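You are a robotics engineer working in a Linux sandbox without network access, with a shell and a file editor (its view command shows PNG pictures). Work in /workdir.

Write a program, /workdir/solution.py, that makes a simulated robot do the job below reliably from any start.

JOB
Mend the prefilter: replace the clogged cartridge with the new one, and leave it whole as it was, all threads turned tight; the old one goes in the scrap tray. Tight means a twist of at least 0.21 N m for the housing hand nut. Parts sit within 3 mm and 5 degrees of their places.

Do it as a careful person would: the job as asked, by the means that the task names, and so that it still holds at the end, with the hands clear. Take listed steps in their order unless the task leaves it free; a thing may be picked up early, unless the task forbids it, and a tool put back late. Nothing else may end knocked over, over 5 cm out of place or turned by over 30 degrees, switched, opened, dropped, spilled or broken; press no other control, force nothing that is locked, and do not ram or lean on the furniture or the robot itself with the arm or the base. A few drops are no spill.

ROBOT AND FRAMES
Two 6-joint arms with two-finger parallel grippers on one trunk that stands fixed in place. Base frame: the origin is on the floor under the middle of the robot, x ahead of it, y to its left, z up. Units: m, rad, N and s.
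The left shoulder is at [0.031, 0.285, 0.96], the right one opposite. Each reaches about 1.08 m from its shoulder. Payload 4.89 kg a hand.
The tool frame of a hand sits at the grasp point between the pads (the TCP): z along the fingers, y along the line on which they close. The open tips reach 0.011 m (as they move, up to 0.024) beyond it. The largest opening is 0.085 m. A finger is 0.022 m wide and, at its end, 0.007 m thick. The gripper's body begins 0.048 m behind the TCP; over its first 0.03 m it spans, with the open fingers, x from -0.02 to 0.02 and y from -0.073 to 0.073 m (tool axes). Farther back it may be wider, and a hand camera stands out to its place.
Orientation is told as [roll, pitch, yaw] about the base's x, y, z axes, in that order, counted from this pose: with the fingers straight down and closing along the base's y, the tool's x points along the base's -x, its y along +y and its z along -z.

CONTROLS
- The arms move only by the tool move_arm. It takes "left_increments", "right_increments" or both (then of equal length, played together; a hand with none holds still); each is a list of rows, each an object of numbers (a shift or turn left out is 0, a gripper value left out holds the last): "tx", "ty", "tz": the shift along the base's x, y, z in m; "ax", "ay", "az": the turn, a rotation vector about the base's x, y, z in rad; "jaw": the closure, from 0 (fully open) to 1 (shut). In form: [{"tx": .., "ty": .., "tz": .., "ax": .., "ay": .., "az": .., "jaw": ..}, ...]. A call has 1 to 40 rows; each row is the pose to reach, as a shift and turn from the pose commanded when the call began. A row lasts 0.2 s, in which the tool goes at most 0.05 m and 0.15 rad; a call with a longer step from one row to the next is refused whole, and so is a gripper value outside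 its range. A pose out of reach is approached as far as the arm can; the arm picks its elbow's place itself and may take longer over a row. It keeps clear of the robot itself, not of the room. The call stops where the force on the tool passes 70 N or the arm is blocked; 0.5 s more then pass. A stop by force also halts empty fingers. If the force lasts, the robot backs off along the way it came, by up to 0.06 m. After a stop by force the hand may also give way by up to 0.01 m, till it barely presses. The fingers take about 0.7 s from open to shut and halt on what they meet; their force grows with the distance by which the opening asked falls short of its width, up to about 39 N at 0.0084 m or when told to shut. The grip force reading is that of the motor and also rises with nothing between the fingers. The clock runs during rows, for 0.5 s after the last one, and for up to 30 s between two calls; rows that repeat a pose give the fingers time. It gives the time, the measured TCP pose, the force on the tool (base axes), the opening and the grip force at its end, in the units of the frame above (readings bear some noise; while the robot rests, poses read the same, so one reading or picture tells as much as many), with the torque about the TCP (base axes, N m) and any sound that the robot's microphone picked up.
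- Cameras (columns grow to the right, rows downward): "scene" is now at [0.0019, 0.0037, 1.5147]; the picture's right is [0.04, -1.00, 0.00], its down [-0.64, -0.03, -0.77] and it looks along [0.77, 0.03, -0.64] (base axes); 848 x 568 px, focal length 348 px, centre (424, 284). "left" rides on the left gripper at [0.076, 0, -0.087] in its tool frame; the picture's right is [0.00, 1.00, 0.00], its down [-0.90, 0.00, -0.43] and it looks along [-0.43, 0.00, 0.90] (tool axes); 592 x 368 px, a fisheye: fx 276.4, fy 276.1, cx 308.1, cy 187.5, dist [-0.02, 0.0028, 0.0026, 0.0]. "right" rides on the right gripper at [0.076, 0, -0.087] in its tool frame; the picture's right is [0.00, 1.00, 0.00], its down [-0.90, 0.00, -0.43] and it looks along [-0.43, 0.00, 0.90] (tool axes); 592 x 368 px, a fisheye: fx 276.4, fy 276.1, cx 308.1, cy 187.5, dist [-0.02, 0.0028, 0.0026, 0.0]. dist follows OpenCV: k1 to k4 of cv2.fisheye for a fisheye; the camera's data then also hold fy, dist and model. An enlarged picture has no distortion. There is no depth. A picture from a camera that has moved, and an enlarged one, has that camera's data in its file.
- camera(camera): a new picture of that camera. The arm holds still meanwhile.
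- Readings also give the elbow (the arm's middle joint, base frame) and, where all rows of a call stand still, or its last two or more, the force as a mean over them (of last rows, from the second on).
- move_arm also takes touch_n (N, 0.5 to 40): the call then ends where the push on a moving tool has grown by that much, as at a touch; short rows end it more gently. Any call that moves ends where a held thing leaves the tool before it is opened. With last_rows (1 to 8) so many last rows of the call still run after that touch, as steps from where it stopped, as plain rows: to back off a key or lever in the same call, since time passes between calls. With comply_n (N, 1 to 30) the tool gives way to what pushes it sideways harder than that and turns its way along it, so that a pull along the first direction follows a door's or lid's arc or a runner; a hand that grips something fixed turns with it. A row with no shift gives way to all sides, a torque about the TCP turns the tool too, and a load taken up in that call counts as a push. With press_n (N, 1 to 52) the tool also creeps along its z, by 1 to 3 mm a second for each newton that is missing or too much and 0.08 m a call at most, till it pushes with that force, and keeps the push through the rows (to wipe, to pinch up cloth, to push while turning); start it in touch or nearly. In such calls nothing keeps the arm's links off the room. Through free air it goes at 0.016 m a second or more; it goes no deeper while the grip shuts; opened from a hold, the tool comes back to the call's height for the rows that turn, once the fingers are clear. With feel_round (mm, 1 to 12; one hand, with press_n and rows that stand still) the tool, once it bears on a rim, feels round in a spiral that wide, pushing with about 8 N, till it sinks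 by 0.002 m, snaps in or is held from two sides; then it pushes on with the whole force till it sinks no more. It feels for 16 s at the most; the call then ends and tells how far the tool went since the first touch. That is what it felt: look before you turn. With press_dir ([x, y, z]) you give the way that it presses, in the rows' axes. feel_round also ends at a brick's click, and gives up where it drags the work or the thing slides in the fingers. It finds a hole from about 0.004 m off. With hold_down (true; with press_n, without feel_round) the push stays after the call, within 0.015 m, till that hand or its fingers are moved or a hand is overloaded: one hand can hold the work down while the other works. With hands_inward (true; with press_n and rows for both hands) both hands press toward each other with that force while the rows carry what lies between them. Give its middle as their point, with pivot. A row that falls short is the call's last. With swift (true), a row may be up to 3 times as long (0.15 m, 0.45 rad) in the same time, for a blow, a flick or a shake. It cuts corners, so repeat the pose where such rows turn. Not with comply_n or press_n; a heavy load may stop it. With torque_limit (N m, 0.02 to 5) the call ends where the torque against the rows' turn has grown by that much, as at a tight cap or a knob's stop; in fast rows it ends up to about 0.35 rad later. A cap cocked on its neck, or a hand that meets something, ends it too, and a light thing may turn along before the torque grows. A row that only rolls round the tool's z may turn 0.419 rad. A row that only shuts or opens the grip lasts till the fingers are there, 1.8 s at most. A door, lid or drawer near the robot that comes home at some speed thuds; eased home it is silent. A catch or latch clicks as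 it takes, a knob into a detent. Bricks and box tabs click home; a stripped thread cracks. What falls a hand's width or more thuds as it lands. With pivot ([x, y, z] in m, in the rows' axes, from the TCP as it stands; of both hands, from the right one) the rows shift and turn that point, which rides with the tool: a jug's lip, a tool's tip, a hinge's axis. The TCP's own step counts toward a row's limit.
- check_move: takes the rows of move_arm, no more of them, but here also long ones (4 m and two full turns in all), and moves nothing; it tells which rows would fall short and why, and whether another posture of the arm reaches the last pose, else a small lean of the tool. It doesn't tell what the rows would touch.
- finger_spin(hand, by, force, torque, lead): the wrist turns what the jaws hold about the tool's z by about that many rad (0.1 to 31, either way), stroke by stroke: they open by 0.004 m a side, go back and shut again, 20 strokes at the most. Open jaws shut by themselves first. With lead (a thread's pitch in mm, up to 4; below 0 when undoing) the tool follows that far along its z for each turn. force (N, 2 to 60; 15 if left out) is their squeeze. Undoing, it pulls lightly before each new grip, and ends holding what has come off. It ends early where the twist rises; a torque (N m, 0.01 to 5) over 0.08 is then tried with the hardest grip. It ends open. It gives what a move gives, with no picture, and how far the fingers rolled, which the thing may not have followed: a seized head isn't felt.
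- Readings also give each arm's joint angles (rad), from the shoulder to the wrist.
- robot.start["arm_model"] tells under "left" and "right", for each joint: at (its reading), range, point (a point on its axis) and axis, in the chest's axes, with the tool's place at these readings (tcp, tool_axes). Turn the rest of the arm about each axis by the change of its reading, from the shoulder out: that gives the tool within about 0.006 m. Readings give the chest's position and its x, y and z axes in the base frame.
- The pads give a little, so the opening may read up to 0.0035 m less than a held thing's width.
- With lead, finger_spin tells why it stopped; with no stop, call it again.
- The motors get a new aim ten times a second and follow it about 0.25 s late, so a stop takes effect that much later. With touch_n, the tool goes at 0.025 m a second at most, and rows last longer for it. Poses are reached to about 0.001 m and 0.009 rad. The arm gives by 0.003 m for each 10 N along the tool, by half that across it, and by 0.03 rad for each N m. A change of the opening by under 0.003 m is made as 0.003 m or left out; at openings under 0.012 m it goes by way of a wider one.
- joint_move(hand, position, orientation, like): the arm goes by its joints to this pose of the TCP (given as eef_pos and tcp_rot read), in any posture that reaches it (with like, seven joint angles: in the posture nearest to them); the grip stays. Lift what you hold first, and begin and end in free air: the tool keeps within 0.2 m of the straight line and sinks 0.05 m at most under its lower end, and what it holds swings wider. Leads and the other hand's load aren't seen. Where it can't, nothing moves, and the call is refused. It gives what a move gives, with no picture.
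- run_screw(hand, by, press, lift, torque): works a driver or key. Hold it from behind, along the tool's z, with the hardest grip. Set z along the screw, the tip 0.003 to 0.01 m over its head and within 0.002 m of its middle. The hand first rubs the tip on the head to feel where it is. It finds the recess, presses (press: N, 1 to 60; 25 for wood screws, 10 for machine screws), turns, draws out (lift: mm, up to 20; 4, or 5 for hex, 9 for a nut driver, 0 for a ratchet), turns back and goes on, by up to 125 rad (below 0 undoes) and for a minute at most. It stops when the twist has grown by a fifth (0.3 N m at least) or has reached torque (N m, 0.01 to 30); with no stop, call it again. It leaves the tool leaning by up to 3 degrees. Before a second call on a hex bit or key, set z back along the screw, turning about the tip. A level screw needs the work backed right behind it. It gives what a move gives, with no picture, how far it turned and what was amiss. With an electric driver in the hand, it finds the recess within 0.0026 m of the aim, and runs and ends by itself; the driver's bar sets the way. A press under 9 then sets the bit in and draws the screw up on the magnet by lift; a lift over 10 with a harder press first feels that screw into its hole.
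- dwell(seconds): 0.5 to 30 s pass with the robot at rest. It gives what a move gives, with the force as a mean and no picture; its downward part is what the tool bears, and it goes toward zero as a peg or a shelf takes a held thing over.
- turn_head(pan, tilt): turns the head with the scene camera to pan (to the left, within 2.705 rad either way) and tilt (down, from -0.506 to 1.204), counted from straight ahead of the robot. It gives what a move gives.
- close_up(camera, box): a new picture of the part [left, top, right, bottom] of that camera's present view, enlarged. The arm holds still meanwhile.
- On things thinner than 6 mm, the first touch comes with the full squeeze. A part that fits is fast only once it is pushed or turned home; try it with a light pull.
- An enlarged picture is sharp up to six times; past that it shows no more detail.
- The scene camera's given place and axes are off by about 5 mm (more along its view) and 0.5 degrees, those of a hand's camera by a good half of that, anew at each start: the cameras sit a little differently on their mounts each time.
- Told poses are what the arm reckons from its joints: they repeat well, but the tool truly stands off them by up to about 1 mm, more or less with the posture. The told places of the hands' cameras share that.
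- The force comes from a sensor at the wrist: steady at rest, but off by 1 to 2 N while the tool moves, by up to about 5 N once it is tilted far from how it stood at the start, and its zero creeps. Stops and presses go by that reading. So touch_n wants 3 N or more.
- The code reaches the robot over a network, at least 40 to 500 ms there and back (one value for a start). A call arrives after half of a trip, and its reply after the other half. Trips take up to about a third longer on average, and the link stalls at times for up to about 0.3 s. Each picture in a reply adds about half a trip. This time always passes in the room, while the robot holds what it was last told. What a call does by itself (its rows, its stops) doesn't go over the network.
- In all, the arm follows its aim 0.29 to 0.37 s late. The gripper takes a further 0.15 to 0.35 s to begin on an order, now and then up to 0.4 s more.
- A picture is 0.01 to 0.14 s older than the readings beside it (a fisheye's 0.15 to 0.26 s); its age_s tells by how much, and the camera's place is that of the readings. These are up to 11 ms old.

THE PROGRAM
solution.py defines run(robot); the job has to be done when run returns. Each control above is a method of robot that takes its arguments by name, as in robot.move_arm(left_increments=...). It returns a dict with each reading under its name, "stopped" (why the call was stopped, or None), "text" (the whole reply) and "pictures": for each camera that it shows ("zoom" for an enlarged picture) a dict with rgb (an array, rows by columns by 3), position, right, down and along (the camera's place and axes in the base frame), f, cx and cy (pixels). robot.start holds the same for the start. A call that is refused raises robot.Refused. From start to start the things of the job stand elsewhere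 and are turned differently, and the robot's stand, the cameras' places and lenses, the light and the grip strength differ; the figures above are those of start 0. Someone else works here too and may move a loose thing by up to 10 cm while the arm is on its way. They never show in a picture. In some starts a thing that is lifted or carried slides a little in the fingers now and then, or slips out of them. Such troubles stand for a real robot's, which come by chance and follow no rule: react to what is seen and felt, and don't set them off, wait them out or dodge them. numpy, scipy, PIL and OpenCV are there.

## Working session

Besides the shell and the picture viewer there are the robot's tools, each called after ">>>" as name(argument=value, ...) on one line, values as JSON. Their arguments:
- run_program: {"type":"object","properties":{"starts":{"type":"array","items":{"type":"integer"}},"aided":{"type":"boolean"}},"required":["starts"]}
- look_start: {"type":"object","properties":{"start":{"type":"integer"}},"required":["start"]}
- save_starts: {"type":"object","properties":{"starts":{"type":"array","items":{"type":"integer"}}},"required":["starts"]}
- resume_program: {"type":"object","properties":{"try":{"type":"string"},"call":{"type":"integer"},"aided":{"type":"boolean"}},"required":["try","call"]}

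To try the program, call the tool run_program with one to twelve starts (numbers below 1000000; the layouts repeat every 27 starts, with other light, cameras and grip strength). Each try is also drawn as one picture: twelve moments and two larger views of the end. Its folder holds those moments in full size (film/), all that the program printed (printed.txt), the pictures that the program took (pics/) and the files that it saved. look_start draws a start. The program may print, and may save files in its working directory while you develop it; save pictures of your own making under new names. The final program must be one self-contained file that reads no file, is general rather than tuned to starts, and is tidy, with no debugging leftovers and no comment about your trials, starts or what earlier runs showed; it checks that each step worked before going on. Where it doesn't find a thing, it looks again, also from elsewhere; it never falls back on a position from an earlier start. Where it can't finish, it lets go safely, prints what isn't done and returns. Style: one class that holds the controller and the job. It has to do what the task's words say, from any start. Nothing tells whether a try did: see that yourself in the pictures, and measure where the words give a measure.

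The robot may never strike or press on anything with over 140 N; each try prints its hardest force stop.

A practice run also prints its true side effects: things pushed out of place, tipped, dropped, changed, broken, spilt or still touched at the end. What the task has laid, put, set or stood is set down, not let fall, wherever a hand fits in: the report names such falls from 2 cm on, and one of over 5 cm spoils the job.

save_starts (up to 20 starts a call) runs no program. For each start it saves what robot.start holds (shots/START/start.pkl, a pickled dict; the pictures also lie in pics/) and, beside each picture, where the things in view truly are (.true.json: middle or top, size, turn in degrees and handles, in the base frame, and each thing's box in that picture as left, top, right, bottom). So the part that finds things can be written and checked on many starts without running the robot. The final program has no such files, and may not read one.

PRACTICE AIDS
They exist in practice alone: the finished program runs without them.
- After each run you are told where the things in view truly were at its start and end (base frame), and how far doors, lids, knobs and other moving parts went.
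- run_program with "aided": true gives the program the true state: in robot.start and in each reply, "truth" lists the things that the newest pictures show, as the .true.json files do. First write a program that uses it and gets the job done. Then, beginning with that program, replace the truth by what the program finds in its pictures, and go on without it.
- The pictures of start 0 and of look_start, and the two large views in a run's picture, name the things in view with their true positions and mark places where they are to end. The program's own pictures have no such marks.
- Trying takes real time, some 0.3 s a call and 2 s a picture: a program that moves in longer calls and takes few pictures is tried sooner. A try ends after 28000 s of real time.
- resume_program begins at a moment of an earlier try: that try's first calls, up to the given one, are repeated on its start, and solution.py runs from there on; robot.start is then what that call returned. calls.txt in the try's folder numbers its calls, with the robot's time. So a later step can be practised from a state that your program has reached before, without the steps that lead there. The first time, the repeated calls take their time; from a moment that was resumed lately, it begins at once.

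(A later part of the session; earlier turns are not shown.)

>>> run_program(starts=[159,160,161,163,164,165,166,167,168,169,170,189], aided=false)

```text
start 159: the program ran to its end; ended at 565 s after 242 calls; force stops 0; side effects: none; picture: runs/041_start159/film.png
truly, at the start (base frame, m): new cartridge middle [0.817, -0.151, 0.772], turned 129.0 degrees; filter housing middle [0.8, -0.01, 0.813], turned -90.0 degrees; housing hand nut middle [0.8, -0.01, 0.861], turned -90.0 degrees; scrap tray inside top [0.773, 0.22, 0.744], turned -27.0 degrees
truly, at the end (base frame, m): new cartridge middle [0.8, -0.01, 0.806], turned 135.0 degrees; filter housing middle [0.8, -0.01, 0.813], turned -89.0 degrees; housing hand nut middle [0.8, -0.01, 0.861], turned 90.0 degrees; clogged cartridge middle [0.776, 0.222, 0.776], turned -73.0 degrees; scrap tray inside top [0.773, 0.22, 0.744], turned -27.0 degrees

start 160: the program ran to its end; ended at 627 s after 235 calls; force stops 0; side effects: none; picture: runs/041_start160/film.png
truly, at the start (base frame, m): new cartridge middle [0.75, -0.132, 0.772], turned 149.0 degrees; filter housing middle [0.85, 0.04, 0.813], turned -90.0 degrees; housing hand nut middle [0.85, 0.04, 0.861], turned -90.0 degrees; scrap tray inside top [0.826, 0.295, 0.744], turned -8.0 degrees
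truly, at the end (base frame, m): new cartridge middle [0.85, 0.04, 0.806], turned 161.0 degrees; filter housing middle [0.851, 0.04, 0.813], turned -91.0 degrees; housing hand nut middle [0.85, 0.04, 0.861], turned 90.0 degrees; clogged cartridge middle [0.826, 0.297, 0.776], turned -72.0 degrees; scrap tray inside top [0.826, 0.295, 0.744], turned -8.0 degrees

start 161: the program ran to its end; ended at 579 s after 241 calls; force stops 0; side effects: none; picture: runs/041_start161/film.png
truly, at the start (base frame, m): new cartridge middle [0.853, -0.264, 0.772], turned 118.0 degrees; filter housing middle [0.8, -0.01, 0.813], turned -90.0 degrees; housing hand nut middle [0.8, -0.01, 0.861], turned -90.0 degrees; scrap tray inside top [0.798, 0.176, 0.744], turned 7.0 degrees; scrap tray middle [0.798, 0.176, 0.755], turned -83.0 degrees; leaflet middle [1.016, 0.131, 0.873], turned -96.0 degrees
truly, at the end (base frame, m): new cartridge middle [0.8, -0.01, 0.806], turned 135.0 degrees; filter housing middle [0.801, -0.01, 0.813], turned -90.0 degrees; housing hand nut middle [0.8, -0.01, 0.861], turned 105.0 degrees; clogged cartridge middle [0.802, 0.177, 0.776], turned -73.0 degrees; scrap tray inside top [0.798, 0.176, 0.744], turned 7.0 degrees

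start 163: the program ran to its end; ended at 684 s after 278 calls; force stops 0; side effects: none; picture: runs/041_start163/film.png
truly, at the start (base frame, m): new cartridge middle [0.739, 0.08, 0.772], turned -155.0 degrees; filter housing middle [0.8, -0.01, 0.813], turned -90.0 degrees; housing hand nut middle [0.8, -0.01, 0.861], turned -90.0 degrees; scrap tray inside top [0.806, 0.257, 0.744], turned 12.0 degrees; scrap tray middle [0.806, 0.257, 0.755], turned -78.0 degrees
truly, at the end (base frame, m): new cartridge middle [0.8, -0.01, 0.806], turned -166.0 degrees; filter housing middle [0.8, -0.011, 0.813], turned -85.0 degrees; housing hand nut middle [0.8, -0.01, 0.861], turned 114.0 degrees; clogged cartridge middle [0.807, 0.258, 0.776], turned -67.0 degrees; scrap tray inside top [0.806, 0.257, 0.744], turned 12.0 degrees
#96 Could not yet take the housing off: the housing has slipped out of the fingers

start 164: the program ran to its end; ended at 612 s after 242 calls; force stops 0; side effects: none; picture: runs/041_start164/film.png
truly, at the start (base frame, m): new cartridge middle [0.928, -0.109, 0.772], turned -105.0 degrees; filter housing middle [0.85, 0.09, 0.813], turned -90.0 degrees; housing hand nut middle [0.85, 0.09, 0.861], turned -90.0 degrees; scrap tray inside top [0.933, 0.272, 0.744], turned -4.0 degrees
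truly, at the end (base frame, m): new cartridge middle [0.85, 0.09, 0.806], turned -92.0 degrees; filter housing middle [0.85, 0.09, 0.813], turned -90.0 degrees; housing hand nut middle [0.85, 0.09, 0.861], turned 107.0 degrees; clogged cartridge middle [0.937, 0.273, 0.776], turned -78.0 degrees; scrap tray inside top [0.933, 0.272, 0.744], turned -4.0 degrees

start 165: the program ran to its end; ended at 544 s after 240 calls; force stops 0; side effects: none; picture: runs/041_start165/film.png
truly, at the start (base frame, m): new cartridge middle [0.747, -0.111, 0.772], turned -158.0 degrees; filter housing middle [0.85, -0.06, 0.813], turned -90.0 degrees; housing hand nut middle [0.85, -0.06, 0.861], turned -90.0 degrees; scrap tray inside top [0.853, 0.174, 0.744], turned 21.0 degrees; scrap tray middle [0.853, 0.174, 0.755], turned -69.0 degrees
truly, at the end (base frame, m): new cartridge middle [0.85, -0.06, 0.806], turned -151.0 degrees; filter housing middle [0.851, -0.06, 0.813], turned -89.0 degrees; housing hand nut middle [0.85, -0.06, 0.861], turned 107.0 degrees; clogged cartridge middle [0.855, 0.175, 0.776], turned -72.0 degrees; scrap tray inside top [0.853, 0.174, 0.744], turned 21.0 degrees

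start 166: the program ran to its end; ended at 613 s after 247 calls; force stops 0; side effects: none; picture: runs/041_start166/film.png
truly, at the start (base frame, m): new cartridge middle [0.853, -0.268, 0.772], turned 123.0 degrees; filter housing middle [0.75, -0.06, 0.813], turned -90.0 degrees; housing hand nut middle [0.75, -0.06, 0.861], turned -90.0 degrees; scrap tray inside top [0.733, 0.195, 0.744], turned 37.0 degrees; scrap tray middle [0.733, 0.195, 0.755], turned -53.0 degrees
truly, at the end (base frame, m): new cartridge middle [0.75, -0.06, 0.806], turned 141.0 degrees; filter housing middle [0.751, -0.06, 0.813], turned -89.0 degrees; housing hand nut middle [0.75, -0.06, 0.861], turned 77.0 degrees; clogged cartridge middle [0.738, 0.194, 0.776], turned -73.0 degrees; scrap tray inside top [0.733, 0.195, 0.744], turned 37.0 degrees

start 167: the program ran to its end; ended at 579 s after 239 calls; force stops 0; side effects: none; picture: runs/041_start167/film.png
truly, at the start (base frame, m): new cartridge middle [0.759, 0.202, 0.772], turned 114.0 degrees; filter housing middle [0.85, 0.09, 0.813], turned -90.0 degrees; housing hand nut middle [0.85, 0.09, 0.861], turned -90.0 degrees; scrap tray inside top [0.812, 0.357, 0.744], turned -29.0 degrees
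truly, at the end (base frame, m): new cartridge middle [0.85, 0.09, 0.806], turned 108.0 degrees; filter housing middle [0.85, 0.09, 0.813], turned -89.0 degrees; housing hand nut middle [0.85, 0.09, 0.861], turned 89.0 degrees; clogged cartridge middle [0.818, 0.36, 0.776], turned -72.0 degrees; scrap tray inside top [0.812, 0.357, 0.744], turned -29.0 degrees

start 168: the program ran to its end; ended at 601 s after 244 calls; force stops 0; side effects: none; picture: runs/041_start168/film.png
truly, at the start (base frame, m): new cartridge middle [0.635, -0.037, 0.772], turned 38.0 degrees; filter housing middle [0.75, -0.01, 0.813], turned -90.0 degrees; housing hand nut middle [0.75, -0.01, 0.861], turned -90.0 degrees; scrap tray inside top [0.748, 0.191, 0.744], turned -8.0 degrees; scrap tray middle [0.748, 0.191, 0.755], turned -98.0 degrees
truly, at the end (base frame, m): new cartridge middle [0.75, -0.01, 0.806], turned 38.0 degrees; filter housing middle [0.751, -0.01, 0.813], turned -90.0 degrees; housing hand nut middle [0.75, -0.01, 0.861], turned 108.0 degrees; clogged cartridge middle [0.749, 0.193, 0.776], turned -74.0 degrees; scrap tray inside top [0.748, 0.191, 0.744], turned -8.0 degrees

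start 169: the program ran to its end; ended at 548 s after 244 calls; force stops 0; side effects: none; picture: runs/041_start169/film.png
truly, at the start (base frame, m): new cartridge middle [0.768, -0.201, 0.772], turned -41.0 degrees; filter housing middle [0.75, -0.06, 0.813], turned -90.0 degrees; housing hand nut middle [0.75, -0.06, 0.861], turned -90.0 degrees; scrap tray inside top [0.743, 0.18, 0.744], turned -32.0 degrees; scrap tray middle [0.743, 0.18, 0.755], turned -122.0 degrees
truly, at the end (base frame, m): new cartridge middle [0.75, -0.06, 0.806], turned -29.0 degrees; filter housing middle [0.75, -0.06, 0.813], turned -89.0 degrees; housing hand nut middle [0.75, -0.06, 0.861], turned 66.0 degrees; clogged cartridge middle [0.744, 0.182, 0.776], turned -72.0 degrees; scrap tray inside top [0.743, 0.18, 0.744], turned -32.0 degrees

start 170: the program ran to its end; ended at 599 s after 241 calls; force stops 0; side effects: none; picture: runs/041_start170/film.png
truly, at the start (base frame, m): new cartridge middle [0.716, -0.097, 0.772], turned 122.0 degrees; filter housing middle [0.8, 0.04, 0.813], turned -90.0 degrees; housing hand nut middle [0.8, 0.04, 0.861], turned -90.0 degrees; scrap tray inside top [0.831, 0.29, 0.744], turned 8.0 degrees
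truly, at the end (base frame, m): new cartridge middle [0.8, 0.04, 0.806], turned 133.0 degrees; filter housing middle [0.801, 0.04, 0.813], turned -91.0 degrees; housing hand nut middle [0.8, 0.04, 0.861], turned 95.0 degrees; clogged cartridge middle [0.835, 0.292, 0.776], turned -72.0 degrees; scrap tray inside top [0.831, 0.29, 0.744], turned 8.0 degrees

start 189: the program ran to its end; ended at 552 s after 237 calls; force stops 0; side effects: none; picture: runs/041_start189/film.png
truly, at the start (base frame, m): new cartridge middle [0.877, -0.168, 0.772], turned 56.0 degrees; filter housing middle [0.85, -0.01, 0.813], turned -90.0 degrees; housing hand nut middle [0.85, -0.01, 0.861], turned -90.0 degrees; scrap tray inside top [0.829, 0.178, 0.744], turned -6.0 degrees
truly, at the end (base frame, m): new cartridge middle [0.849, -0.01, 0.806], turned 69.0 degrees; filter housing middle [0.851, -0.01, 0.813], turned -89.0 degrees; housing hand nut middle [0.85, -0.01, 0.861], turned 122.0 degrees; clogged cartridge middle [0.835, 0.18, 0.776], turned -78.0 degrees; scrap tray inside top [0.829, 0.178, 0.744], turned -6.0 degrees
```

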